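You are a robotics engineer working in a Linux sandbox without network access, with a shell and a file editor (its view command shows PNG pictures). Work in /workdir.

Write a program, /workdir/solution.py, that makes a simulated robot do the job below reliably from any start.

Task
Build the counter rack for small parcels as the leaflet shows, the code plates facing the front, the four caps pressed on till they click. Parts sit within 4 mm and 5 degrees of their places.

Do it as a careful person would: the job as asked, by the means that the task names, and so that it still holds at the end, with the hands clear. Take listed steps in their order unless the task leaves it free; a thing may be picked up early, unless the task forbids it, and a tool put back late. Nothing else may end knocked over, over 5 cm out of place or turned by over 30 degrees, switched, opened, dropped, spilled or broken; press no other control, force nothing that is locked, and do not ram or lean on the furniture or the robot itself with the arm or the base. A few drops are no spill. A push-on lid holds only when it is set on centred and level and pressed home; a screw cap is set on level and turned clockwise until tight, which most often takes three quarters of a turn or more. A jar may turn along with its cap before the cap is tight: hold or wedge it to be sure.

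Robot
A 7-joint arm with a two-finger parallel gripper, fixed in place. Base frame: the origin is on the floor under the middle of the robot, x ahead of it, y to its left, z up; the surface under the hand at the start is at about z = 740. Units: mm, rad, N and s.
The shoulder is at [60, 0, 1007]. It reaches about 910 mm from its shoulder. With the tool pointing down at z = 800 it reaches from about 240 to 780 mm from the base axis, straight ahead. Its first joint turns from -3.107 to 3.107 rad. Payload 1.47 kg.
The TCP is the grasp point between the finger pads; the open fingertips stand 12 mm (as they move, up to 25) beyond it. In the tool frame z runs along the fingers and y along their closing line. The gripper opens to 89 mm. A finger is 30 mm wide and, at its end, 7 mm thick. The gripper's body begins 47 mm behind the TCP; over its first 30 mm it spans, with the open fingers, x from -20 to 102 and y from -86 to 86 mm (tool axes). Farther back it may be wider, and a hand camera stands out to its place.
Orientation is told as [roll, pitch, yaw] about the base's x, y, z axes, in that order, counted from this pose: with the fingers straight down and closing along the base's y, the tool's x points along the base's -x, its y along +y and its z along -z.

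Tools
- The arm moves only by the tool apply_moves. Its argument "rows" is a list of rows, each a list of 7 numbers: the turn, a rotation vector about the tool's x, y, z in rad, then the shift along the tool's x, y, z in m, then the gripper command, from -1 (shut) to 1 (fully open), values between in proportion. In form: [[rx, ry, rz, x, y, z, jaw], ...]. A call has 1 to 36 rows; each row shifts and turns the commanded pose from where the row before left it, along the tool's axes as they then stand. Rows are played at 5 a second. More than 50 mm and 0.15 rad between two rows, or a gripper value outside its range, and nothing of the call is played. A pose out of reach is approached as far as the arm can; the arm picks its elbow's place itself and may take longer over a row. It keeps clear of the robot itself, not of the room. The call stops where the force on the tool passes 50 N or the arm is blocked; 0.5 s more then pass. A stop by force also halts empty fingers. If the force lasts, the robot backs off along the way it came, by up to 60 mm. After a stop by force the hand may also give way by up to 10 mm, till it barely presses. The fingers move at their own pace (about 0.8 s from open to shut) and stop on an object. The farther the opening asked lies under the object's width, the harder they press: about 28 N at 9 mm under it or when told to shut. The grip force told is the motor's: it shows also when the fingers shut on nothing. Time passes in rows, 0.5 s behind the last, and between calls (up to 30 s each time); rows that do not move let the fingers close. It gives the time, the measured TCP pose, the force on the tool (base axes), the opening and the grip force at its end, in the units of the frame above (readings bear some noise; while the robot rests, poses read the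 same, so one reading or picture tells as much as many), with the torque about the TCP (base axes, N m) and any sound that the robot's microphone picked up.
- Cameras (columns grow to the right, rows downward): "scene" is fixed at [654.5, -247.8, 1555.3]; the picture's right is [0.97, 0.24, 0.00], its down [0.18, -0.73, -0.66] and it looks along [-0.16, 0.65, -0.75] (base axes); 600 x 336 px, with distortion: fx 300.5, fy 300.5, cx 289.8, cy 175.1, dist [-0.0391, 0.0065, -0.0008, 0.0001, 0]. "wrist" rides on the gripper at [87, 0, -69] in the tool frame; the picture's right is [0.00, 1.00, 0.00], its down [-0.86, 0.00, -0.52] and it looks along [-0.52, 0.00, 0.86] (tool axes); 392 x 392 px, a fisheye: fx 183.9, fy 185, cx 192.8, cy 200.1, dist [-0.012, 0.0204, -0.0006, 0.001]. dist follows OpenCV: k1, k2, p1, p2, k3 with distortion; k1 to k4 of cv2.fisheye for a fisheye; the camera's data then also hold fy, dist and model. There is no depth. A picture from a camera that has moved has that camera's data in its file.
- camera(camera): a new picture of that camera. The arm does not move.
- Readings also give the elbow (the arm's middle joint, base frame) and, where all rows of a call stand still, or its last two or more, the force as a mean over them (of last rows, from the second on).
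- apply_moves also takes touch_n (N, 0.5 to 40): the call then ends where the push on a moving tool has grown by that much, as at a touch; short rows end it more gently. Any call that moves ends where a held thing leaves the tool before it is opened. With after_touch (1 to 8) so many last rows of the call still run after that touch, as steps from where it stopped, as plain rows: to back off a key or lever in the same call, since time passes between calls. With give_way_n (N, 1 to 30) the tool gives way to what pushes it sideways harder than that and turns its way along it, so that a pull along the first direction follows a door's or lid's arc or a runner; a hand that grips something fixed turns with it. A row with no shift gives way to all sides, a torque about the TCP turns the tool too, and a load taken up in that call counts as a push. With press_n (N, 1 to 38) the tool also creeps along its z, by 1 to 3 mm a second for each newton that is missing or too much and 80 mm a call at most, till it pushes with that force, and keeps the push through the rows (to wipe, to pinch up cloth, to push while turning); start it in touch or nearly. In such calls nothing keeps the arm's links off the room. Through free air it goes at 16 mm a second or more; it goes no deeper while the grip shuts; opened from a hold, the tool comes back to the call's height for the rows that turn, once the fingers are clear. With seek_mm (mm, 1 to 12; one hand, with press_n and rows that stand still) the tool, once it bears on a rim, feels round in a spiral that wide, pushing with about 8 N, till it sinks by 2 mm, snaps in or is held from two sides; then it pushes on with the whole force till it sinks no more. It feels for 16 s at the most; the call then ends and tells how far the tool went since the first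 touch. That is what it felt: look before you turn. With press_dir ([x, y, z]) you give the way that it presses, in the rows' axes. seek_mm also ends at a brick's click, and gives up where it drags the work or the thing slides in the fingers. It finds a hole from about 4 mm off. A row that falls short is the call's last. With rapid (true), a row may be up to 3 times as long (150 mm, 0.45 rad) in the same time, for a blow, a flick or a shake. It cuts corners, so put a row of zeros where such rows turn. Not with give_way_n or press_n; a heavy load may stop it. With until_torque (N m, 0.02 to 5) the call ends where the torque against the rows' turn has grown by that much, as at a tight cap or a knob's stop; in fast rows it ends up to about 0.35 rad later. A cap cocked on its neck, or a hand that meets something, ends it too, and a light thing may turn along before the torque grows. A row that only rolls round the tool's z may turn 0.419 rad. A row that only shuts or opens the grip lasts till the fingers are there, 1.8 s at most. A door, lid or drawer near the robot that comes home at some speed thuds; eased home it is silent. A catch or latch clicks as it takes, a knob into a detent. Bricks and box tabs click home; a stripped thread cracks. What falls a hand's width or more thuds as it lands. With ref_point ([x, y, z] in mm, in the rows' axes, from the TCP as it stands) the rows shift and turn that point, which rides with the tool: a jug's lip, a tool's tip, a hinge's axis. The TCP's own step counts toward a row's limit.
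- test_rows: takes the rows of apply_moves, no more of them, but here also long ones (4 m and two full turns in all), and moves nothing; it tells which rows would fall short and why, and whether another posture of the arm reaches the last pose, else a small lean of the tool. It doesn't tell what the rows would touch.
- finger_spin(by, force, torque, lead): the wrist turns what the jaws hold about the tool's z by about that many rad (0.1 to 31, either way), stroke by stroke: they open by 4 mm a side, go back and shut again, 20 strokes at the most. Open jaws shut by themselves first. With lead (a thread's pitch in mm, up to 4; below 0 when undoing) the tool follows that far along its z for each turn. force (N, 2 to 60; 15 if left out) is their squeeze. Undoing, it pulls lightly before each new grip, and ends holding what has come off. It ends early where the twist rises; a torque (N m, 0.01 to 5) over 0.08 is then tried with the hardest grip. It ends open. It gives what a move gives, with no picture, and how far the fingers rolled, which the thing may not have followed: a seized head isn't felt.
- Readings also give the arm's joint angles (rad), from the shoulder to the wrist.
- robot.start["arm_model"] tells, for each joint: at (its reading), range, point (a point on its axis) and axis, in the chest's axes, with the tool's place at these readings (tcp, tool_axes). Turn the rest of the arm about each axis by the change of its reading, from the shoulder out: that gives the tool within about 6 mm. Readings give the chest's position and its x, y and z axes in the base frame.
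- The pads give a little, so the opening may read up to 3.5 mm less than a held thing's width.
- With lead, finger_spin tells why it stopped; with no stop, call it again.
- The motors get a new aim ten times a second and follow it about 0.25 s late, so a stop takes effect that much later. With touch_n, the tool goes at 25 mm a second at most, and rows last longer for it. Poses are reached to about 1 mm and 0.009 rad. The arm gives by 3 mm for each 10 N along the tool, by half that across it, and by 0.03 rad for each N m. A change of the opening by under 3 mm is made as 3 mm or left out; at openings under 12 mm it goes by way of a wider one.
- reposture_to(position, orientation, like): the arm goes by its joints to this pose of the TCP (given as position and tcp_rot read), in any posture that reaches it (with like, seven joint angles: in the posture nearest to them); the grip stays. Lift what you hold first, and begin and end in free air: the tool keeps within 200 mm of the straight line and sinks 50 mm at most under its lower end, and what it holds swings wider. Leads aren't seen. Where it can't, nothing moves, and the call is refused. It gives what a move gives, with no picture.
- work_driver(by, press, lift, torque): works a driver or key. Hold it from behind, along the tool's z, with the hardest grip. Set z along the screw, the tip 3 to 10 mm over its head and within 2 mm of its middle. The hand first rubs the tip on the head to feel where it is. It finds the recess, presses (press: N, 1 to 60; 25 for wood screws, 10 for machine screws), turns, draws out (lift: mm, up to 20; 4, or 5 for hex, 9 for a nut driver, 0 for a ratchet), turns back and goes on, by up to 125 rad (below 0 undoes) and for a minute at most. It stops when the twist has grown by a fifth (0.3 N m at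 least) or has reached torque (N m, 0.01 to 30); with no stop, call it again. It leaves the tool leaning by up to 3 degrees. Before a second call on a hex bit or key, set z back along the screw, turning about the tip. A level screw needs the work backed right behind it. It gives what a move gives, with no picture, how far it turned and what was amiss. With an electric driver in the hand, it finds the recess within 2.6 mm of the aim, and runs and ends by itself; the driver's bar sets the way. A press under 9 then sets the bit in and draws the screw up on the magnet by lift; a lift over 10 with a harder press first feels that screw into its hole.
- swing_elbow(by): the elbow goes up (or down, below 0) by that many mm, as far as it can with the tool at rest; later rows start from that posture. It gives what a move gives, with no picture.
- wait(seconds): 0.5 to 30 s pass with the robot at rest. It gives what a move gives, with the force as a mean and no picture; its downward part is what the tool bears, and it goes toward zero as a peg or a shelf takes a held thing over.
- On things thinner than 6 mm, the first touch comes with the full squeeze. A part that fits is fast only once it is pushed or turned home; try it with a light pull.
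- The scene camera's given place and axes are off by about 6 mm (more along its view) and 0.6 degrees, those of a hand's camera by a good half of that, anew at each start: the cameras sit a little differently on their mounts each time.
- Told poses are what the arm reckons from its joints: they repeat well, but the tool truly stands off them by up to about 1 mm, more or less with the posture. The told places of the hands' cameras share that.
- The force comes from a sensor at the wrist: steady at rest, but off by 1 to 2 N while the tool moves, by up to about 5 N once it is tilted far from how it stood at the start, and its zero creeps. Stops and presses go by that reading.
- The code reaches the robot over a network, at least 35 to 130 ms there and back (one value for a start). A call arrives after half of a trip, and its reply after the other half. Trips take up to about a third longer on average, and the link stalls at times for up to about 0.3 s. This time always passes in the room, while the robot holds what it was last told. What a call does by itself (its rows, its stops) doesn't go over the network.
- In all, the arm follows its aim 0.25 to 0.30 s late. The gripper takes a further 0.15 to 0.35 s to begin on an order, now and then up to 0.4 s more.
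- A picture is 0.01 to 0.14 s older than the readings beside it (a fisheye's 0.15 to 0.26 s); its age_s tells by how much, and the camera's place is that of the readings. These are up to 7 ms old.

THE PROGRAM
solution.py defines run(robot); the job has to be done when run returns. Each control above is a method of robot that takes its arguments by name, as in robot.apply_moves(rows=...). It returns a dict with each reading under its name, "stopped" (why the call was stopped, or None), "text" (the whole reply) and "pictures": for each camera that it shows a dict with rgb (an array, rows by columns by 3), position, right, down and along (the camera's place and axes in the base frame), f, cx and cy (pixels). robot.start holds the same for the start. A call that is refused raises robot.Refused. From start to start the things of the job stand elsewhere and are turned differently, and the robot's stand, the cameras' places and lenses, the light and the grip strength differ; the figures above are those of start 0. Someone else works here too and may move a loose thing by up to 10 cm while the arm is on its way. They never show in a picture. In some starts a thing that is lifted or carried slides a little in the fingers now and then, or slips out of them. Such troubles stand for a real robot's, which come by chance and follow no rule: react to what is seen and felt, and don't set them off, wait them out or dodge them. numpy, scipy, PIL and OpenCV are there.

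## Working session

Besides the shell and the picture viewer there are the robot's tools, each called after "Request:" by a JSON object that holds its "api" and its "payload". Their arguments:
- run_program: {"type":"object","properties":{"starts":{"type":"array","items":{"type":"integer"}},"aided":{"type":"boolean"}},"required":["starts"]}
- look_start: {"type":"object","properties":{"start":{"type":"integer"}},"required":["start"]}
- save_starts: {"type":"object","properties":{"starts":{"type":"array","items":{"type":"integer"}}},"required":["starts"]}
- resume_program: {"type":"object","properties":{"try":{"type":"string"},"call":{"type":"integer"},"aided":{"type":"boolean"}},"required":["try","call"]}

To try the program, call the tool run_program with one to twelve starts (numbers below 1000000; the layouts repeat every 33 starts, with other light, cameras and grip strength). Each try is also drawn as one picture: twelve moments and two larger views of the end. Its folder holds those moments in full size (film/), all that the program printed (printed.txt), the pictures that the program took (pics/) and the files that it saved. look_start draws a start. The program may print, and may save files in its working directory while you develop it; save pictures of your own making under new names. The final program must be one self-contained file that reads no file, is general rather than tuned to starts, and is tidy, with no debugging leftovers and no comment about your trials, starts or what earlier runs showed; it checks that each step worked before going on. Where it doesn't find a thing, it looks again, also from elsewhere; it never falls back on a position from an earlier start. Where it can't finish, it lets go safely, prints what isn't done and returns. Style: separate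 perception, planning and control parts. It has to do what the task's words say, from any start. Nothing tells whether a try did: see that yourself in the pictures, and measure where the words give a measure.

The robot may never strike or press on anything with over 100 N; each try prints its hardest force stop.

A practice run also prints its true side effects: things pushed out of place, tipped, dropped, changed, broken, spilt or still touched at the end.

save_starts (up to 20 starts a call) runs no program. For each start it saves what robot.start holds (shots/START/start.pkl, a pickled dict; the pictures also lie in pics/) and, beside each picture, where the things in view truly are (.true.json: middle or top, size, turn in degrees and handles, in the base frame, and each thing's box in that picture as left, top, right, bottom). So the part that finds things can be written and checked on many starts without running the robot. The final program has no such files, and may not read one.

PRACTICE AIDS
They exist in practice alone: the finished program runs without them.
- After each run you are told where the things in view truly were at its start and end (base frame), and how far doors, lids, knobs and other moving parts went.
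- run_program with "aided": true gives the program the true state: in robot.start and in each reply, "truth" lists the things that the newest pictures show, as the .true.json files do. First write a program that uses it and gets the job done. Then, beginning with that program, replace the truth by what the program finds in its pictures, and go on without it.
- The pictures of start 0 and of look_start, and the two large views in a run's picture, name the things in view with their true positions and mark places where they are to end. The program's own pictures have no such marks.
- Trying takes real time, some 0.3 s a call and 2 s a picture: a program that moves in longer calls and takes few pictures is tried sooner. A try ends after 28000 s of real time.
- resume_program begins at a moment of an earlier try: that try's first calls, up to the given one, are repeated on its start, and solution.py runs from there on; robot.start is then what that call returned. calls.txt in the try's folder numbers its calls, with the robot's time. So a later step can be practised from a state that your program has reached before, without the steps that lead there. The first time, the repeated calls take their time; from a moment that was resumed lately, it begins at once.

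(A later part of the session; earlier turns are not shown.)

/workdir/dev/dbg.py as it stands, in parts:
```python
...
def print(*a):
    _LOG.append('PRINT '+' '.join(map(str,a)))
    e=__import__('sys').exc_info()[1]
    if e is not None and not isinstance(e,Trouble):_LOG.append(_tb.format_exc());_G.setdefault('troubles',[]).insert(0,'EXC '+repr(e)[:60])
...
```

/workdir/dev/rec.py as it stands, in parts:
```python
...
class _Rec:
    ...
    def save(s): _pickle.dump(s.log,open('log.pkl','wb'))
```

Request:
{"api": "run_program", "payload": {"starts": [243,244,245,246,247,248,249,250,251,252,253,254]}}

```text
start 243: the program ran to its end; ended at 727 s after 380 calls; force stops 0; side effects: none; picture: runs/054_start243/film.png
truly, at the start (base frame, mm): rack base middle [485.0, 420.0, 762.0], turned -41.0 degrees; rack post middle [343.0, 644.0, 833.0], turned -45.0 degrees; rack post middle [380.0, 607.0, 833.0], turned -45.0 degrees; rack post middle [303.0, 605.0, 833.0], turned -45.0 degrees; rack post middle [340.0, 568.0, 833.0], turned -45.0 degrees; front beam middle [350.0, 251.0, 753.0], turned -45.0 degrees; rear beam middle [387.0, 315.0, 753.0], turned 139.0 degrees; shelf panel middle [215.0, 488.0, 762.0], turned -123.0 degrees; wire back middle [195.0, 692.0, 766.0], turned 55.0 degrees; shelf divider middle [628.0, 277.0, 768.0], turned -45.0 degrees; shelf divider middle [656.0, 249.0, 768.0], turned -45.0 degrees; shelf divider middle [684.0, 221.0, 768.0], turned -45.0 degrees; shelf divider middle [713.0, 192.0, 768.0], turned -45.0 degrees; shelf divider middle [741.0, 164.0, 768.0], turned -45.0 degrees; code plate middle [566.0, 176.0, 763.0], turned -45.0 degrees; code plate middle [640.0, 103.0, 763.0], turned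 -45.0 degrees
truly, at the end (base frame, mm): rack base middle [485.0, 420.0, 762.0], turned -41.0 degrees; rack post middle [620.0, 384.0, 843.0], turned -41.0 degrees; rack post middle [432.0, 549.0, 843.0], turned -41.0 degrees; rack post middle [539.0, 290.0, 843.0], turned -41.0 degrees; rack post middle [350.0, 455.0, 843.0], turned -41.0 degrees; front beam middle [443.0, 371.0, 853.0], turned -41.0 degrees; rear beam middle [526.0, 466.0, 853.0], turned 139.0 degrees; shelf panel middle [485.0, 419.0, 865.0], turned -41.0 degrees; wire back middle [526.0, 466.0, 892.0], turned -41.0 degrees; shelf divider middle [443.0, 457.0, 779.0], turned -41.0 degrees; shelf divider middle [456.0, 443.0, 887.0], turned -41.0 degrees; shelf divider middle [514.0, 394.0, 887.0], turned -41.0 degrees; code plate middle [436.0, 364.0, 774.0], turned -41.0 degrees; code plate middle [437.0, 364.0, 861.0], turned -41.0 degrees; post cap middle [432.0, 549.0, 928.0], turned -41.0 degrees; post cap middle [351.0, 455.0, 928.0], turned -41.0 degrees
The rack is built.

start 244: the program ran to its end; ended at 835 s after 403 calls; force stops 0; side effects: none; picture: runs/054_start244/film.png
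truly, at the start (base frame, mm): rack base middle [448.0, 423.0, 762.0], turned -48.0 degrees; rack post middle [343.0, 644.0, 833.0], turned -45.0 degrees; rack post middle [380.0, 607.0, 833.0], turned -45.0 degrees; rack post middle [303.0, 605.0, 833.0], turned -45.0 degrees; rack post middle [340.0, 568.0, 833.0], turned -45.0 degrees; front beam middle [339.0, 258.0, 753.0], turned -48.0 degrees; rear beam middle [382.0, 304.0, 753.0], turned 130.0 degrees; shelf panel middle [216.0, 637.0, 759.0], turned 45.0 degrees; wire back middle [157.0, 728.0, 766.0], turned -139.0 degrees; shelf divider middle [628.0, 277.0, 768.0], turned -45.0 degrees; shelf divider middle [656.0, 249.0, 768.0], turned -45.0 degrees; shelf divider middle [684.0, 221.0, 768.0], turned -45.0 degrees; shelf divider middle [713.0, 192.0, 768.0], turned -45.0 degrees; shelf divider middle [741.0, 164.0, 768.0], turned -45.0 degrees; code plate middle [566.0, 176.0, 763.0], turned -45.0 degrees; code plate middle [640.0, 103.0, 763.0], turned -45.0 degrees
truly, at the end (base frame, mm): rack base middle [448.0, 423.0, 762.0], turned -48.0 degrees; rack post middle [578.0, 372.0, 843.0], turned -48.0 degrees; rack post middle [411.0, 557.0, 843.0], turned -48.0 degrees; rack post middle [486.0, 289.0, 843.0], turned -48.0 degrees; rack post middle [318.0, 475.0, 843.0], turned -48.0 degrees; front beam middle [401.0, 380.0, 853.0], turned -48.0 degrees; rear beam middle [494.0, 465.0, 853.0], turned 132.0 degrees; shelf panel middle [448.0, 423.0, 865.0], turned -48.0 degrees; wire back middle [495.0, 465.0, 892.0], turned 132.0 degrees; shelf divider middle [412.0, 465.0, 779.0], turned -48.0 degrees; shelf divider middle [449.0, 424.0, 779.0], turned -48.0 degrees; shelf divider middle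 [423.0, 452.0, 887.0], turned -48.0 degrees; shelf divider middle [474.0, 395.0, 887.0], turned -48.0 degrees; code plate middle [394.0, 374.0, 774.0], turned -48.0 degrees; code plate middle [394.0, 373.0, 861.0], turned -48.0 degrees; post cap middle [411.0, 557.0, 930.0], turned 132.0 degrees
Looking again: the front beam slipped out of the fingers.
The rack is built.

start 245: the program ran to its end; ended at 834 s after 400 calls; force stops 0; side effects: none; picture: runs/054_start245/film.png
truly, at the start (base frame, mm): rack base middle [471.0, 425.0, 762.0], turned -47.0 degrees; rack post middle [343.0, 644.0, 833.0], turned -45.0 degrees; rack post middle [380.0, 607.0, 833.0], turned -45.0 degrees; rack post middle [303.0, 605.0, 833.0], turned -45.0 degrees; rack post middle [340.0, 568.0, 833.0], turned -45.0 degrees; front beam middle [260.0, 306.0, 753.0], turned -54.0 degrees; rear beam middle [418.0, 255.0, 753.0], turned 131.0 degrees; shelf panel middle [178.0, 525.0, 764.0], turned 45.0 degrees; wire back middle [152.0, 677.0, 766.0], turned 62.0 degrees; shelf divider middle [628.0, 277.0, 768.0], turned -45.0 degrees; shelf divider middle [656.0, 249.0, 768.0], turned -45.0 degrees; shelf divider middle [684.0, 221.0, 768.0], turned -45.0 degrees; shelf divider middle [713.0, 192.0, 768.0], turned -45.0 degrees; shelf divider middle [741.0, 164.0, 768.0], turned -45.0 degrees; code plate middle [566.0, 176.0, 763.0], turned -45.0 degrees; code plate middle [640.0, 103.0, 763.0], turned -45.0 degrees
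truly, at the end (base frame, mm): rack base middle [471.0, 425.0, 762.0], turned -47.0 degrees; rack post middle [602.0, 376.0, 843.0], turned -47.0 degrees; rack post middle [431.0, 558.0, 843.0], turned -46.0 degrees; rack post middle [512.0, 291.0, 843.0], turned -47.0 degrees; rack post middle [340.0, 473.0, 843.0], turned -47.0 degrees; front beam middle [425.0, 381.0, 853.0], turned -47.0 degrees; rear beam middle [516.0, 467.0, 853.0], turned 133.0 degrees; shelf panel middle [471.0, 425.0, 865.0], turned -47.0 degrees; wire back middle [517.0, 467.0, 892.0], turned 133.0 degrees; shelf divider middle [510.0, 384.0, 779.0], turned -46.0 degrees; shelf divider middle [445.0, 452.0, 887.0], turned -47.0 degrees; shelf divider middle [497.0, 397.0, 887.0], turned -47.0 degrees; code plate middle [418.0, 374.0, 774.0], turned -46.0 degrees; code plate middle [418.0, 374.0, 861.0], turned -46.0 degrees; post cap middle [512.0, 291.0, 928.0], turned -47.0 degrees; post cap middle [340.0, 473.0, 928.0], turned -45.0 degrees
Looking again: the purple code plate does not sit where it was put.
The rack is built.

start 246: the program ran to its end; ended at 749 s after 378 calls; force stops 0; side effects: none; picture: runs/054_start246/film.png
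truly, at the start (base frame, mm): rack base middle [496.0, 336.0, 762.0], turned -54.0 degrees; rack post middle [343.0, 573.0, 833.0], turned -45.0 degrees; rack post middle [380.0, 537.0, 833.0], turned -45.0 degrees; rack post middle [303.0, 534.0, 833.0], turned -45.0 degrees; rack post middle [340.0, 497.0, 833.0], turned -45.0 degrees; front beam middle [317.0, 165.0, 753.0], turned -39.0 degrees; rear beam middle [345.0, 254.0, 753.0], turned 125.0 degrees; shelf panel middle [178.0, 454.0, 764.0], turned 45.0 degrees; wire back middle [236.0, 680.0, 766.0], turned 47.0 degrees; shelf divider middle [628.0, 206.0, 768.0], turned -45.0 degrees; shelf divider middle [656.0, 178.0, 768.0], turned -45.0 degrees; shelf divider middle [684.0, 150.0, 768.0], turned -45.0 degrees; shelf divider middle [713.0, 122.0, 768.0], turned -45.0 degrees; shelf divider middle [741.0, 93.0, 768.0], turned -45.0 degrees; code plate middle [566.0, 105.0, 763.0], turned -45.0 degrees; code plate middle [640.0, 32.0, 763.0], turned -45.0 degrees
truly, at the end (base frame, mm): rack base middle [496.0, 336.0, 762.0], turned -54.0 degrees; rack post middle [619.0, 271.0, 843.0], turned -54.0 degrees; rack post middle [472.0, 473.0, 843.0], turned -53.0 degrees; rack post middle [520.0, 198.0, 843.0], turned -54.0 degrees; rack post middle [372.0, 400.0, 843.0], turned -54.0 degrees; front beam middle [444.0, 297.0, 853.0], turned -54.0 degrees; rear beam middle [545.0, 372.0, 853.0], turned 126.0 degrees; shelf panel middle [495.0, 335.0, 865.0], turned -54.0 degrees; wire back middle [546.0, 372.0, 892.0], turned 126.0 degrees; shelf divider middle [473.0, 366.0, 887.0], turned -54.0 degrees; shelf divider middle [518.0, 304.0, 887.0], turned -54.0 degrees; code plate middle [436.0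, 291.0, 774.0], turned -54.0 degrees; code plate middle [436.0, 291.0, 861.0], turned -54.0 degrees; post cap middle [372.0, 400.0, 928.0], turned -144.0 degrees; post cap middle [472.0, 473.0, 928.0], turned -53.0 degrees; post cap middle [520.0, 198.0, 928.0], turned -53.0 degrees
The rack is built.

start 247: the program ran to its end; ended at 814 s after 403 calls; force stops 0; side effects: none; picture: runs/054_start247/film.png
truly, at the start (base frame, mm): rack base middle [493.0, 320.0, 762.0], turned -52.0 degrees; rack post middle [343.0, 573.0, 833.0], turned -45.0 degrees; rack post middle [380.0, 537.0, 833.0], turned -45.0 degrees; rack post middle [303.0, 534.0, 833.0], turned -45.0 degrees; rack post middle [340.0, 497.0, 833.0], turned -45.0 degrees; front beam middle [251.0, 220.0, 753.0], turned 128.0 degrees; rear beam middle [380.0, 221.0, 753.0], turned 135.0 degrees; shelf panel middle [178.0, 454.0, 764.0], turned 45.0 degrees; wire back middle [142.0, 590.0, 766.0], turned -122.0 degrees; shelf divider middle [628.0, 206.0, 768.0], turned -45.0 degrees; shelf divider middle [656.0, 178.0, 768.0], turned -45.0 degrees; shelf divider middle [684.0, 150.0, 768.0], turned -45.0 degrees; shelf divider middle [713.0, 122.0, 768.0], turned -45.0 degrees; shelf divider middle [741.0, 93.0, 768.0], turned -45.0 degrees; code plate middle [566.0, 105.0, 763.0], turned -45.0 degrees; code plate middle [640.0, 32.0, 763.0], turned -45.0 degrees
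truly, at the end (base frame, mm): rack base middle [493.0, 320.0, 762.0], turned -52.0 degrees; rack post middle [619.0, 259.0, 843.0], turned -52.0 degrees; rack post middle [465.0, 457.0, 843.0], turned -52.0 degrees; rack post middle [521.0, 183.0, 843.0], turned -52.0 degrees; rack post middle [367.0, 381.0, 843.0], turned -52.0 degrees; front beam middle [442.0, 281.0, 853.0], turned -52.0 degrees; rear beam middle [542.0, 358.0, 853.0], turned 128.0 degrees; shelf panel middle [493.0, 320.0, 865.0], turned -52.0 degrees; wire back middle [542.0, 359.0, 892.0], turned -52.0 degrees; shelf divider middle [458.0, 364.0, 779.0], turned -52.0 degrees; shelf divider middle [493.0, 320.0, 779.0], turned -52.0 degrees; shelf divider middle [470.0, 350.0, 887.0], turned -52.0 degrees; shelf divider middle [517.0, 291.0, 887.0], turned -52.0 degrees; code plate middle [435.0, 275.0, 774.0], turned -52.0 degrees; code plate middle [435.0, 275.0, 861.0], turned -52.0 degrees; post cap middle [367.0, 381.0, 928.0], turned 128.0 degrees
Looking again: the cap did not come between the fingers.
The rack is built.

start 248: the program ran to its end; ended at 724 s after 379 calls; force stops 0; side effects: none; picture: runs/054_start248/film.png
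truly, at the start (base frame, mm): rack base middle [380.0, 397.0, 762.0], turned -47.0 degrees; rack post middle [272.0, 644.0, 833.0], turned -45.0 degrees; rack post middle [309.0, 607.0, 833.0], turned -45.0 degrees; rack post middle [233.0, 605.0, 833.0], turned -45.0 degrees; rack post middle [269.0, 568.0, 833.0], turned -45.0 degrees; front beam middle [241.0, 284.0, 753.0], turned -49.0 degrees; rear beam middle [302.0, 308.0, 753.0], turned 135.0 degrees; shelf panel middle [107.0, 525.0, 764.0], turned 45.0 degrees; wire back middle [102.0, 675.0, 766.0], turned 39.0 degrees; shelf divider middle [557.0, 277.0, 768.0], turned -45.0 degrees; shelf divider middle [585.0, 249.0, 768.0], turned -45.0 degrees; shelf divider middle [614.0, 221.0, 768.0], turned -45.0 degrees; shelf divider middle [642.0, 192.0, 768.0], turned -45.0 degrees; shelf divider middle [670.0, 164.0, 768.0], turned -45.0 degrees; code plate middle [496.0, 176.0, 763.0], turned -45.0 degrees; code plate middle [569.0, 103.0, 763.0], turned -45.0 degrees
truly, at the end (base frame, mm): rack base middle [380.0, 397.0, 762.0], turned -47.0 degrees; rack post middle [510.0, 347.0, 843.0], turned -47.0 degrees; rack post middle [420.0, 263.0, 843.0], turned -47.0 degrees; rack post middle [340.0, 530.0, 843.0], turned -47.0 degrees; rack post middle [249.0, 446.0, 843.0], turned -47.0 degrees; front beam middle [333.0, 353.0, 853.0], turned -47.0 degrees; rear beam middle [425.0, 438.0, 853.0], turned 133.0 degrees; shelf panel middle [379.0, 397.0, 865.0], turned -47.0 degrees; wire back middle [425.0, 439.0, 892.0], turned 133.0 degrees; shelf divider middle [380.0, 397.0, 779.0], turned -47.0 degrees; shelf divider middle [418.0, 355.0, 779.0], turned -47.0 degrees; shelf divider middle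 [353.0, 424.0, 887.0], turned -46.0 degrees; shelf divider middle [406.0, 369.0, 887.0], turned -46.0 degrees; code plate middle [326.0, 346.0, 774.0], turned -47.0 degrees; code plate middle [326.0, 346.0, 861.0], turned -47.0 degrees; post cap middle [420.0, 263.0, 928.0], turned -47.0 degrees
The rack is built.

start 249: the program ran to its end; ended at 729 s after 375 calls; force stops 0; side effects: none; picture: runs/054_start249/film.png
truly, at the start (base frame, mm): rack base middle [522.0, 261.0, 762.0], turned -44.0 degrees; rack post middle [414.0, 503.0, 833.0], turned -45.0 degrees; rack post middle [450.0, 466.0, 833.0], turned -45.0 degrees; rack post middle [374.0, 463.0, 833.0], turned -45.0 degrees; rack post middle [411.0, 426.0, 833.0], turned -45.0 degrees; front beam middle [377.0, 117.0, 753.0], turned -49.0 degrees; rear beam middle [435.0, 159.0, 753.0], turned 138.0 degrees; shelf panel middle [249.0, 383.0, 764.0], turned 45.0 degrees; wire back middle [393.0, 647.0, 766.0], turned -127.0 degrees; shelf divider middle [699.0, 136.0, 768.0], turned -45.0 degrees; shelf divider middle [727.0, 107.0, 768.0], turned -45.0 degrees; shelf divider middle [755.0, 79.0, 768.0], turned -45.0 degrees; shelf divider middle [783.0, 51.0, 768.0], turned -45.0 degrees; shelf divider middle [812.0, 23.0, 768.0], turned -45.0 degrees; code plate middle [637.0, 35.0, 763.0], turned -45.0 degrees; code plate middle [711.0, -39.0, 763.0], turned -45.0 degrees
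truly, at the end (base frame, mm): rack base middle [522.0, 261.0, 762.0], turned -44.0 degrees; rack post middle [655.0, 218.0, 843.0], turned -44.0 degrees; rack post middle [475.0, 392.0, 843.0], turned -44.0 degrees; rack post middle [568.0, 129.0, 843.0], turned -44.0 degrees; rack post middle [389.0, 303.0, 843.0], turned -44.0 degrees; front beam middle [477.0, 215.0, 853.0], turned -44.0 degrees; rear beam middle [564.0, 305.0, 853.0], turned 136.0 degrees; shelf panel middle [522.0, 260.0, 865.0], turned -44.0 degrees; wire back middle [565.0, 306.0, 892.0], turned 136.0 degrees; shelf divider middle [521.0, 260.0, 779.0], turned -44.0 degrees; shelf divider middle [562.0, 222.0, 779.0], turned -44.0 degrees; shelf divider middle [495.0, 287.0, 887.0], turned -44.0 degrees; shelf divider middle [549.0, 234.0, 887.0], turned -45.0 degrees; code plate middle [471.0, 208.0, 774.0], turned -44.0 degrees; code plate middle [470.0, 208.0, 861.0], turned -44.0 degrees; post cap middle [389.0, 303.0, 928.0], turned -44.0 degrees
The rack is built.

start 250: the program ran to its end; ended at 1091 s after 499 calls; force stops 0; side effects: none; picture: runs/054_start250/film.png
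truly, at the start (base frame, mm): rack base middle [539.0, -21.0, 762.0], turned -96.0 degrees; rack post middle [598.0, 213.0, 833.0], turned -90.0 degrees; rack post middle [598.0, 161.0, 833.0], turned -90.0 degrees; rack post middle [542.0, 213.0, 833.0], turned -90.0 degrees; rack post middle [542.0, 161.0, 833.0], turned -90.0 degrees; front beam middle [288.0, -19.0, 753.0], turned -89.0 degrees; rear beam middle [361.0, 1.0, 753.0], turned 97.0 degrees; shelf panel middle [397.0, 245.0, 764.0], turned 0.0 degrees; wire back middle [431.0, 397.0, 766.0], turned 178.0 degrees; shelf divider middle [540.0, -248.0, 768.0], turned -90.0 degrees; shelf divider middle [540.0, -288.0, 768.0], turned -90.0 degrees; shelf divider middle [540.0, -328.0, 768.0], turned -90.0 degrees; shelf divider middle [540.0, -368.0, 768.0], turned -90.0 degrees; shelf divider middle [540.0, -408.0, 768.0], turned -90.0 degrees; code plate middle [425.0, -276.0, 763.0], turned -90.0 degrees; code plate middle [425.0, -380.0, 763.0], turned -90.0 degrees
truly, at the end (base frame, mm): rack base middle [539.0, -21.0, 762.0], turned -96.0 degrees; rack post middle [586.0, -152.0, 843.0], turned -96.0 degrees; rack post middle [614.0, 97.0, 843.0], turned -96.0 degrees; rack post middle [463.0, -138.0, 843.0], turned -97.0 degrees; rack post middle [491.0, 111.0, 843.0], turned -96.0 degrees; front beam middle [475.0, -13.0, 853.0], turned -96.0 degrees; rear beam middle [600.0, -27.0, 853.0], turned 84.0 degrees; shelf panel middle [538.0, -20.0, 865.0], turned -96.0 degrees; wire back middle [601.0, -28.0, 892.0], turned -96.0 degrees; shelf divider middle [544.0, 35.0, 779.0], turned -96.0 degrees; shelf divider middle [538.0, -20.0, 779.0], turned -97.0 degrees; shelf divider middle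 [532.0, -76.0, 779.0], turned -96.0 degrees; shelf divider middle [543.0, 18.0, 887.0], turned -97.0 degrees; shelf divider middle [534.0, -57.0, 887.0], turned -97.0 degrees; code plate middle [465.0, -13.0, 774.0], turned -96.0 degrees; code plate middle [465.0, -13.0, 861.0], turned -97.0 degrees
Looking again: the divider slipped out of the fingers.
Looking again: the divider had to be slid.
Looking again: the cap did not come between the fingers.
The rack is built.

start 251: the program ran to its end; ended at 775 s after 375 calls; force stops 0; side effects: none; picture: runs/054_start251/film.png
truly, at the start (base frame, mm): rack base middle [559.0, 324.0, 762.0], turned 139.0 degrees; rack post middle [414.0, 573.0, 833.0], turned -45.0 degrees; rack post middle [450.0, 537.0, 833.0], turned -45.0 degrees; rack post middle [374.0, 534.0, 833.0], turned -45.0 degrees; rack post middle [411.0, 497.0, 833.0], turned -45.0 degrees; front beam middle [359.0, 241.0, 753.0], turned 130.0 degrees; rear beam middle [458.0, 239.0, 753.0], turned 136.0 degrees; shelf panel middle [226.0, 436.0, 764.0], turned -133.0 degrees; wire back middle [357.0, 713.0, 766.0], turned -106.0 degrees; shelf divider middle [699.0, 206.0, 768.0], turned -45.0 degrees; shelf divider middle [727.0, 178.0, 768.0], turned -45.0 degrees; shelf divider middle [755.0, 150.0, 768.0], turned -45.0 degrees; shelf divider middle [783.0, 122.0, 768.0], turned -45.0 degrees; shelf divider middle [812.0, 93.0, 768.0], turned -45.0 degrees; code plate middle [637.0, 105.0, 763.0], turned -45.0 degrees; code plate middle [711.0, 32.0, 763.0], turned -45.0 degrees
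truly, at the end (base frame, mm): rack base middle [559.0, 324.0, 762.0], turned 139.0 degrees; rack post middle [424.0, 359.0, 843.0], turned -41.0 degrees; rack post middle [505.0, 452.0, 843.0], turned -41.0 degrees; rack post middle [613.0, 195.0, 843.0], turned -41.0 degrees; rack post middle [694.0, 289.0, 843.0], turned -41.0 degrees; front beam middle [601.0, 372.0, 853.0], turned 139.0 degrees; rear beam middle [519.0, 278.0, 853.0], turned -41.0 degrees; shelf panel middle [560.0, 324.0, 865.0], turned 139.0 degrees; wire back middle [519.0, 277.0, 892.0], turned -41.0 degrees; shelf divider middle [601.0, 287.0, 779.0], turned -41.0 degrees; shelf divider middle [559.0, 324.0, 779.0], turned -41.0 degrees; shelf divider middle [517.0, 360.0, 779.0], turned -41.0 degrees; shelf divider middle [588.0, 299.0, 887.0], turned -41.0 degrees; shelf divider middle [530.0, 349.0, 887.0], turned -41.0 degrees; code plate middle [607.0, 379.0, 861.0], turned 139.0 degrees; post cap middle [613.0, 195.0, 928.0], turned -41.0 degrees
The rack is built.

start 252: the program ran to its end; ended at 777 s after 375 calls; force stops 0; side effects: none; picture: runs/054_start252/film.png
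truly, at the start (base frame, mm): rack base middle [416.0, 433.0, 762.0], turned -45.0 degrees; rack post middle [272.0, 644.0, 833.0], turned -45.0 degrees; rack post middle [309.0, 607.0, 833.0], turned -45.0 degrees; rack post middle [233.0, 605.0, 833.0], turned -45.0 degrees; rack post middle [269.0, 568.0, 833.0], turned -45.0 degrees; front beam middle [244.0, 283.0, 753.0], turned 141.0 degrees; rear beam middle [318.0, 322.0, 753.0], turned 132.0 degrees; shelf panel middle [107.0, 525.0, 764.0], turned 45.0 degrees; wire back middle [119.0, 737.0, 766.0], turned 66.0 degrees; shelf divider middle [557.0, 277.0, 768.0], turned -45.0 degrees; shelf divider middle [585.0, 249.0, 768.0], turned -45.0 degrees; shelf divider middle [614.0, 221.0, 768.0], turned -45.0 degrees; shelf divider middle [642.0, 192.0, 768.0], turned -45.0 degrees; shelf divider middle [670.0, 164.0, 768.0], turned -45.0 degrees; code plate middle [496.0, 176.0, 763.0], turned -45.0 degrees; code plate middle [569.0, 103.0, 763.0], turned -45.0 degrees
truly, at the end (base frame, mm): rack base middle [416.0, 433.0, 762.0], turned -45.0 degrees; rack post middle [549.0, 388.0, 843.0], turned -45.0 degrees; rack post middle [461.0, 301.0, 843.0], turned -45.0 degrees; rack post middle [372.0, 565.0, 843.0], turned -45.0 degrees; rack post middle [284.0, 477.0, 843.0], turned -44.0 degrees; front beam middle [371.0, 388.0, 853.0], turned -45.0 degrees; rear beam middle [460.0, 476.0, 853.0], turned 135.0 degrees; shelf panel middle [416.0, 433.0, 865.0], turned -45.0 degrees; wire back middle [460.0, 477.0, 892.0], turned 135.0 degrees; shelf divider middle [376.0, 472.0, 779.0], turned -45.0 degrees; shelf divider middle [416.0, 432.0, 779.0], turned -45.0 degrees; shelf divider middle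 [456.0, 393.0, 779.0], turned -45.0 degrees; shelf divider middle [389.0, 459.0, 887.0], turned -45.0 degrees; shelf divider middle [444.0, 406.0, 887.0], turned -45.0 degrees; code plate middle [365.0, 380.0, 774.0], turned -45.0 degrees; code plate middle [364.0, 380.0, 861.0], turned -45.0 degrees
The rack is built.

start 253: the program ran to its end; ended at 737 s after 382 calls; force stops 0; side effects: none; picture: runs/054_start253/film.png
truly, at the start (base frame, mm): rack base middle [492.0, 403.0, 762.0], turned -56.0 degrees; rack post middle [343.0, 644.0, 833.0], turned -45.0 degrees; rack post middle [380.0, 607.0, 833.0], turned -45.0 degrees; rack post middle [303.0, 605.0, 833.0], turned -45.0 degrees; rack post middle [340.0, 568.0, 833.0], turned -45.0 degrees; front beam middle [326.0, 279.0, 753.0], turned -40.0 degrees; rear beam middle [369.0, 316.0, 753.0], turned 135.0 degrees; shelf panel middle [191.0, 479.0, 763.0], turned 56.0 degrees; wire back middle [180.0, 717.0, 766.0], turned -130.0 degrees; shelf divider middle [628.0, 277.0, 768.0], turned -45.0 degrees; shelf divider middle [656.0, 249.0, 768.0], turned -45.0 degrees; shelf divider middle [684.0, 221.0, 768.0], turned -45.0 degrees; shelf divider middle [713.0, 192.0, 768.0], turned -45.0 degrees; shelf divider middle [741.0, 164.0, 768.0], turned -45.0 degrees; code plate middle [566.0, 176.0, 763.0], turned -45.0 degrees; code plate middle [640.0, 103.0, 763.0], turned -45.0 degrees
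truly, at the end (base frame, mm): rack base middle [492.0, 403.0, 762.0], turned -56.0 degrees; rack post middle [613.0, 334.0, 843.0], turned -56.0 degrees; rack post middle [474.0, 542.0, 843.0], turned -56.0 degrees; rack post middle [510.0, 265.0, 843.0], turned -56.0 degrees; rack post middle [371.0, 473.0, 843.0], turned -56.0 degrees; front beam middle [439.0, 368.0, 853.0], turned -56.0 degrees; rear beam middle [544.0, 438.0, 853.0], turned 124.0 degrees; shelf panel middle [492.0, 404.0, 865.0], turned 124.0 degrees; wire back middle [544.0, 438.0, 892.0], turned -56.0 degrees; shelf divider middle [492.0, 403.0, 779.0], turned -56.0 degrees; shelf divider middle [524.0, 357.0, 779.0], turned -56.0 degrees; shelf divider middle [471.0, 435.0, 887.0], turned -56.0 degrees; shelf divider middle [514.0, 373.0, 887.0], turned -56.0 degrees; code plate middle [431.0, 361.0, 774.0], turned -56.0 degrees; code plate middle [432.0, 362.0, 861.0], turned -56.0 degrees; post cap middle [510.0, 265.0, 928.0], turned -56.0 degrees
The rack is built.

start 254: the program ran to its end; ended at 810 s after 385 calls; force stops 0; side effects: none; picture: runs/054_start254/film.png
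truly, at the start (base frame, mm): rack base middle [580.0, 267.0, 762.0], turned -43.0 degrees; rack post middle [414.0, 503.0, 833.0], turned -45.0 degrees; rack post middle [450.0, 466.0, 833.0], turned -45.0 degrees; rack post middle [374.0, 463.0, 833.0], turned -45.0 degrees; rack post middle [411.0, 426.0, 833.0], turned -45.0 degrees; front beam middle [355.0, 194.0, 753.0], turned -46.0 degrees; rear beam middle [435.0, 202.0, 753.0], turned -49.0 degrees; shelf panel middle [249.0, 383.0, 764.0], turned 45.0 degrees; wire back middle [374.0, 662.0, 766.0], turned -151.0 degrees; shelf divider middle [699.0, 136.0, 768.0], turned -45.0 degrees; shelf divider middle [727.0, 107.0, 768.0], turned -45.0 degrees; shelf divider middle [755.0, 79.0, 768.0], turned -45.0 degrees; shelf divider middle [783.0, 51.0, 768.0], turned -45.0 degrees; shelf divider middle [812.0, 23.0, 768.0], turned -45.0 degrees; code plate middle [637.0, 35.0, 763.0], turned -45.0 degrees; code plate middle [711.0, -39.0, 763.0], turned -45.0 degrees
truly, at the end (base frame, mm): rack base middle [580.0, 267.0, 762.0], turned -43.0 degrees; rack post middle [714.0, 228.0, 843.0], turned -43.0 degrees; rack post middle [530.0, 397.0, 843.0], turned -42.0 degrees; rack post middle [631.0, 137.0, 843.0], turned -43.0 degrees; rack post middle [446.0, 306.0, 843.0], turned -43.0 degrees; front beam middle [537.0, 220.0, 853.0], turned -43.0 degrees; rear beam middle [622.0, 312.0, 853.0], turned 137.0 degrees; shelf panel middle [581.0, 266.0, 865.0], turned -43.0 degrees; wire back middle [623.0, 313.0, 892.0], turned 137.0 degrees; shelf divider middle [539.0, 305.0, 779.0], turned -43.0 degrees; shelf divider middle [581.0, 267.0, 779.0], turned -43.0 degrees; shelf divider middle [622.0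, 229.0, 779.0], turned -42.0 degrees; shelf divider middle [554.0, 293.0, 887.0], turned -43.0 degrees; shelf divider middle [609.0, 241.0, 887.0], turned -43.0 degrees; code plate middle [530.0, 213.0, 774.0], turned -42.0 degrees; code plate middle [530.0, 212.0, 861.0], turned -43.0 degrees
The rack is built.
```

```bash
cd /workdir && ls runs/054_start243 runs/054_start243/film | head -40; python -c "
from PIL import Image
import glob
for f in sorted(glob.glob('runs/054_start243/film/*'))+['runs/054_start243/film.png']: print(f, Image.open(f).size)"
```

```text
runs/054_start243:
calls.txt
film
film.png
pics
printed.txt
solution.py

runs/054_start243/film:
00_0s.png
01_41s.png
02_84s.png
03_113s.png
04_143s.png
05_186s.png
06_233s.png
07_292s.png
08_368s.png
09_488s.png
10_606s.png
11_727s.png
runs/054_start243/film/00_0s.png (640, 400)
runs/054_start243/film/01_41s.png (640, 400)
runs/054_start243/film/02_84s.png (640, 400)
runs/054_start243/film/03_113s.png (640, 400)
runs/054_start243/film/04_143s.png (640, 400)
runs/054_start243/film/05_186s.png (640, 400)
runs/054_start243/film/06_233s.png (640, 400)
runs/054_start243/film/07_292s.png (640, 400)
runs/054_start243/film/08_368s.png (640, 400)
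runs/054_start243/film/09_488s.png (640, 400)
runs/054_start243/film/10_606s.png (640, 400)
runs/054_start243/film/11_727s.png (640, 400)
runs/054_start243/film.png (1280, 1000)
```

View /workdir/runs/054_start250/film.png

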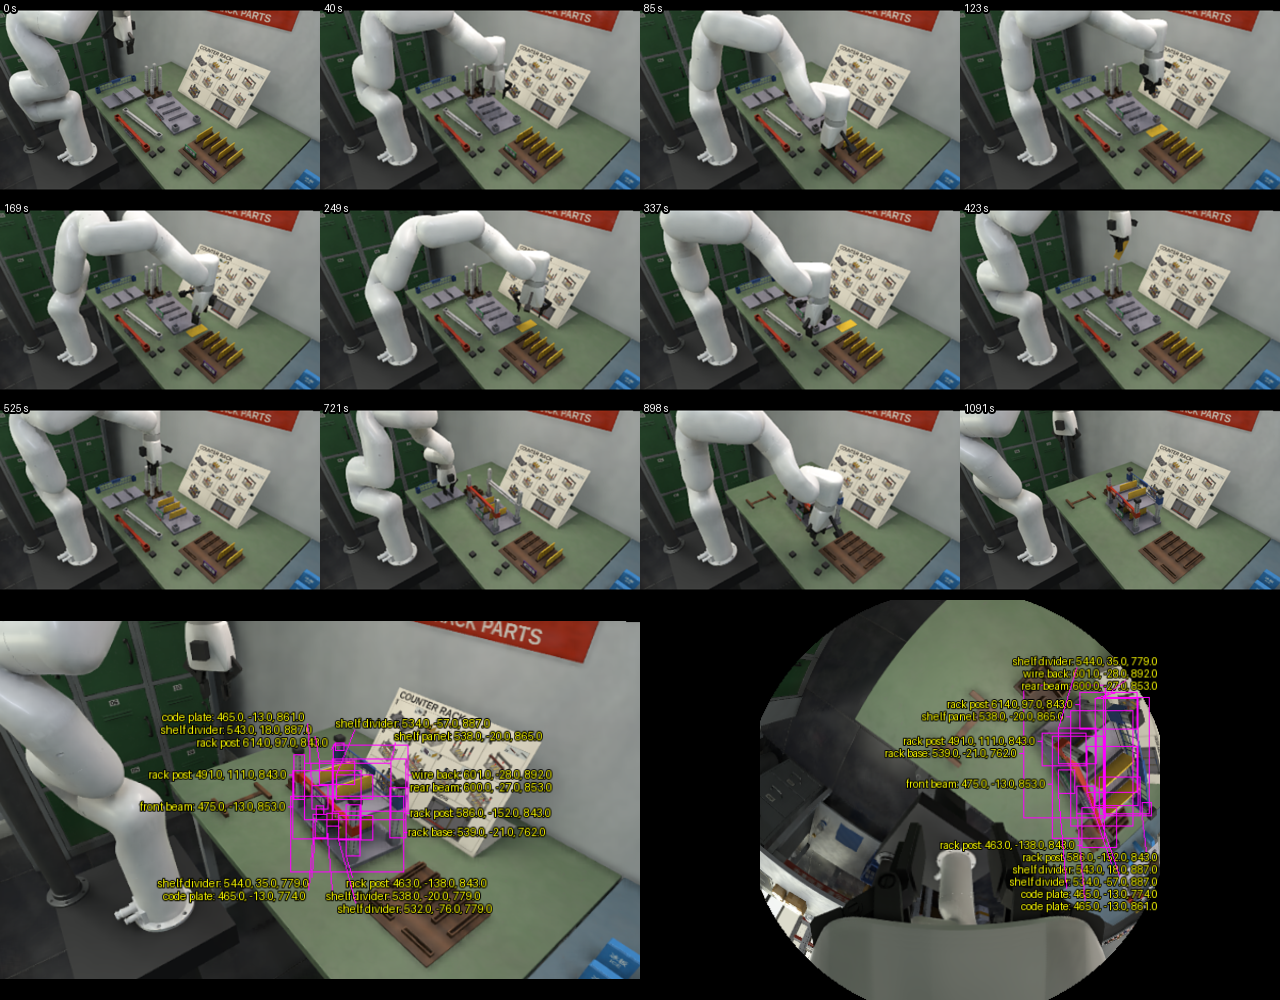

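```bash
cd /workdir && cat > dev/ends.py <<'E'
import sys,glob
from PIL import Image, ImageDraw
runs=sorted(glob.glob(f'runs/{sys.argv[1]}_start*'))
ims=[]
for r in runs:
    f=sorted(glob.glob(r+'/film/*'))[-1]
    im=Image.open(f).convert('RGB')
    ImageDraw.Draw(im).text((5,5),r,fill=(255,255,0))
    ims.append(im)
W,H=ims[0].size
cols=3
rows=(len(ims)+cols-1)//cols
o=Image.new('RGB',(W*cols,H*rows))
for i,im in enumerate(ims): o.paste(im,(W*(i%cols),H*(i//cols)))
o.save('dev/a.png')
E
python dev/ends.py 054; for r in runs/054_*; do echo $r $(grep -ci "click\|snap" $r/calls.txt); done; sed -n 1,6p runs/054_start243/calls.txt | cut -c1-200
```

```text
runs/054_start243 0
runs/054_start244 0
runs/054_start245 0
runs/054_start246 0
runs/054_start247 0
runs/054_start248 0
runs/054_start249 0
runs/054_start250 0
runs/054_start251 0
runs/054_start252 0
runs/054_start253 0
runs/054_start254 0
1 1.0 s apply_moves
2 8.8 s apply_moves
3 10.6 s apply_moves
4 10.6 s camera
5 13.0 s apply_moves
6 13.1 s camera
```

View /workdir/dev/a.png

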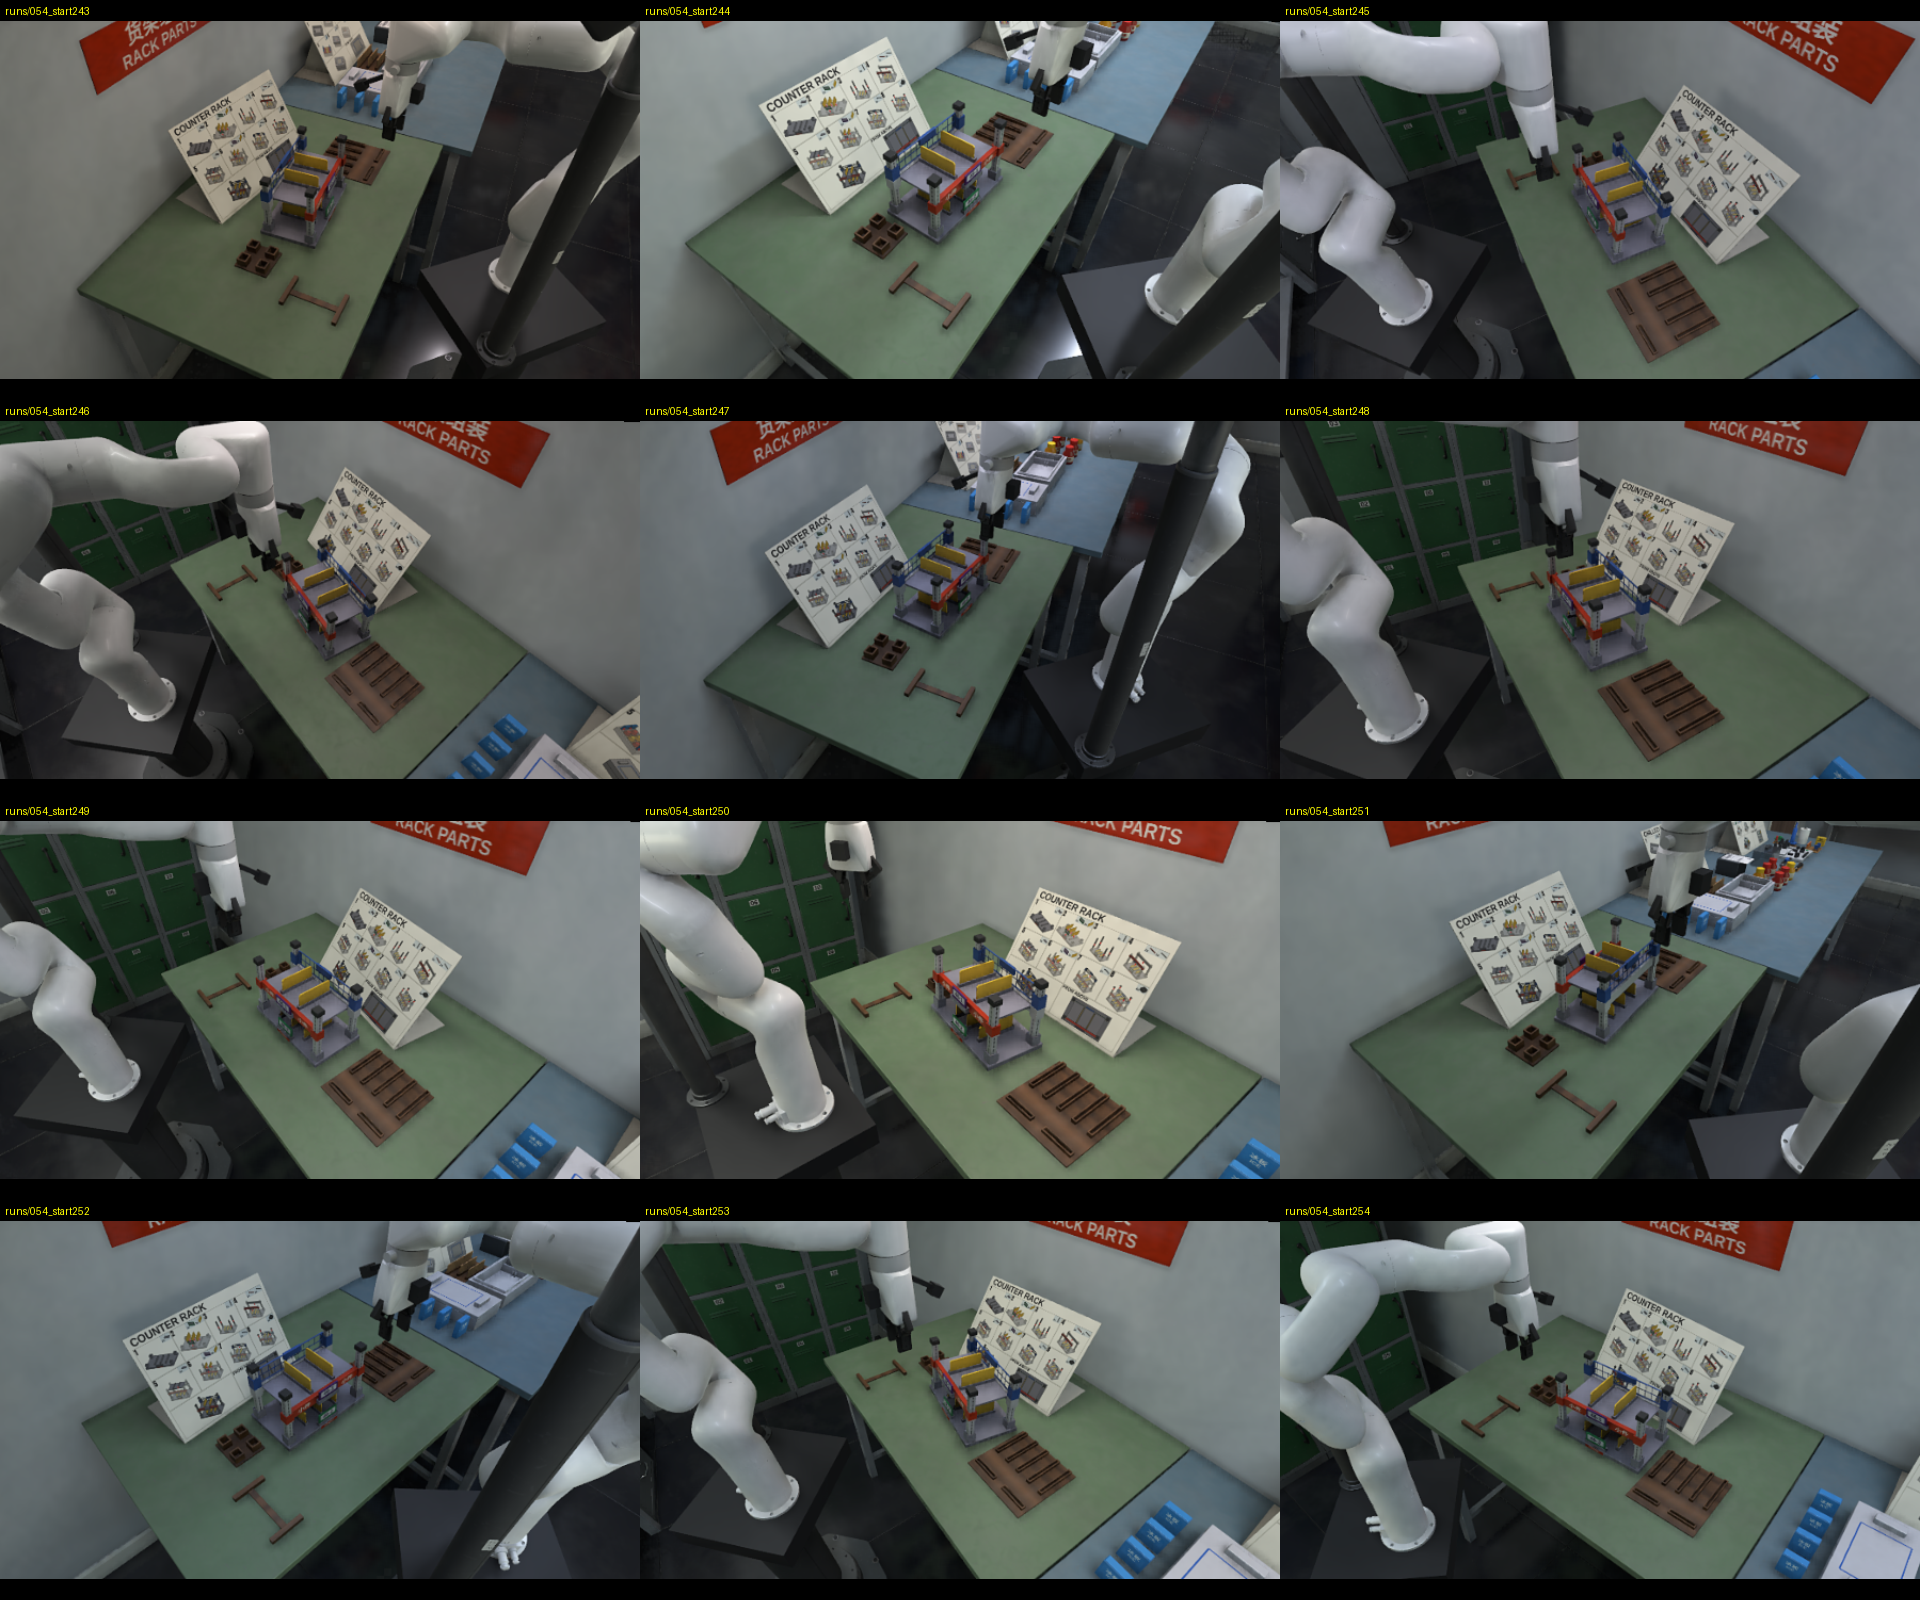

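```bash
cd /workdir && grep -n -i "click" solution.py
```

```text
1926:        self.clicks = 0
1971:        self.clicks += "snap" in str(reply.get("heard", ""))
2437:        """Presses a cap that sits on its post with the shut fingertips, till it has clicked and a further press is silent."""
2444:        clicks_due = 1 + sum(part.kind is CAP for part in self.scene.load(self.base))
2446:            before = arm.clicks
2450:            if arm.clicks == before >= clicks_due:
2454:        if arm.clicks > before or height > 5:
2455:            self.doubt(cap, "does not click home")
```

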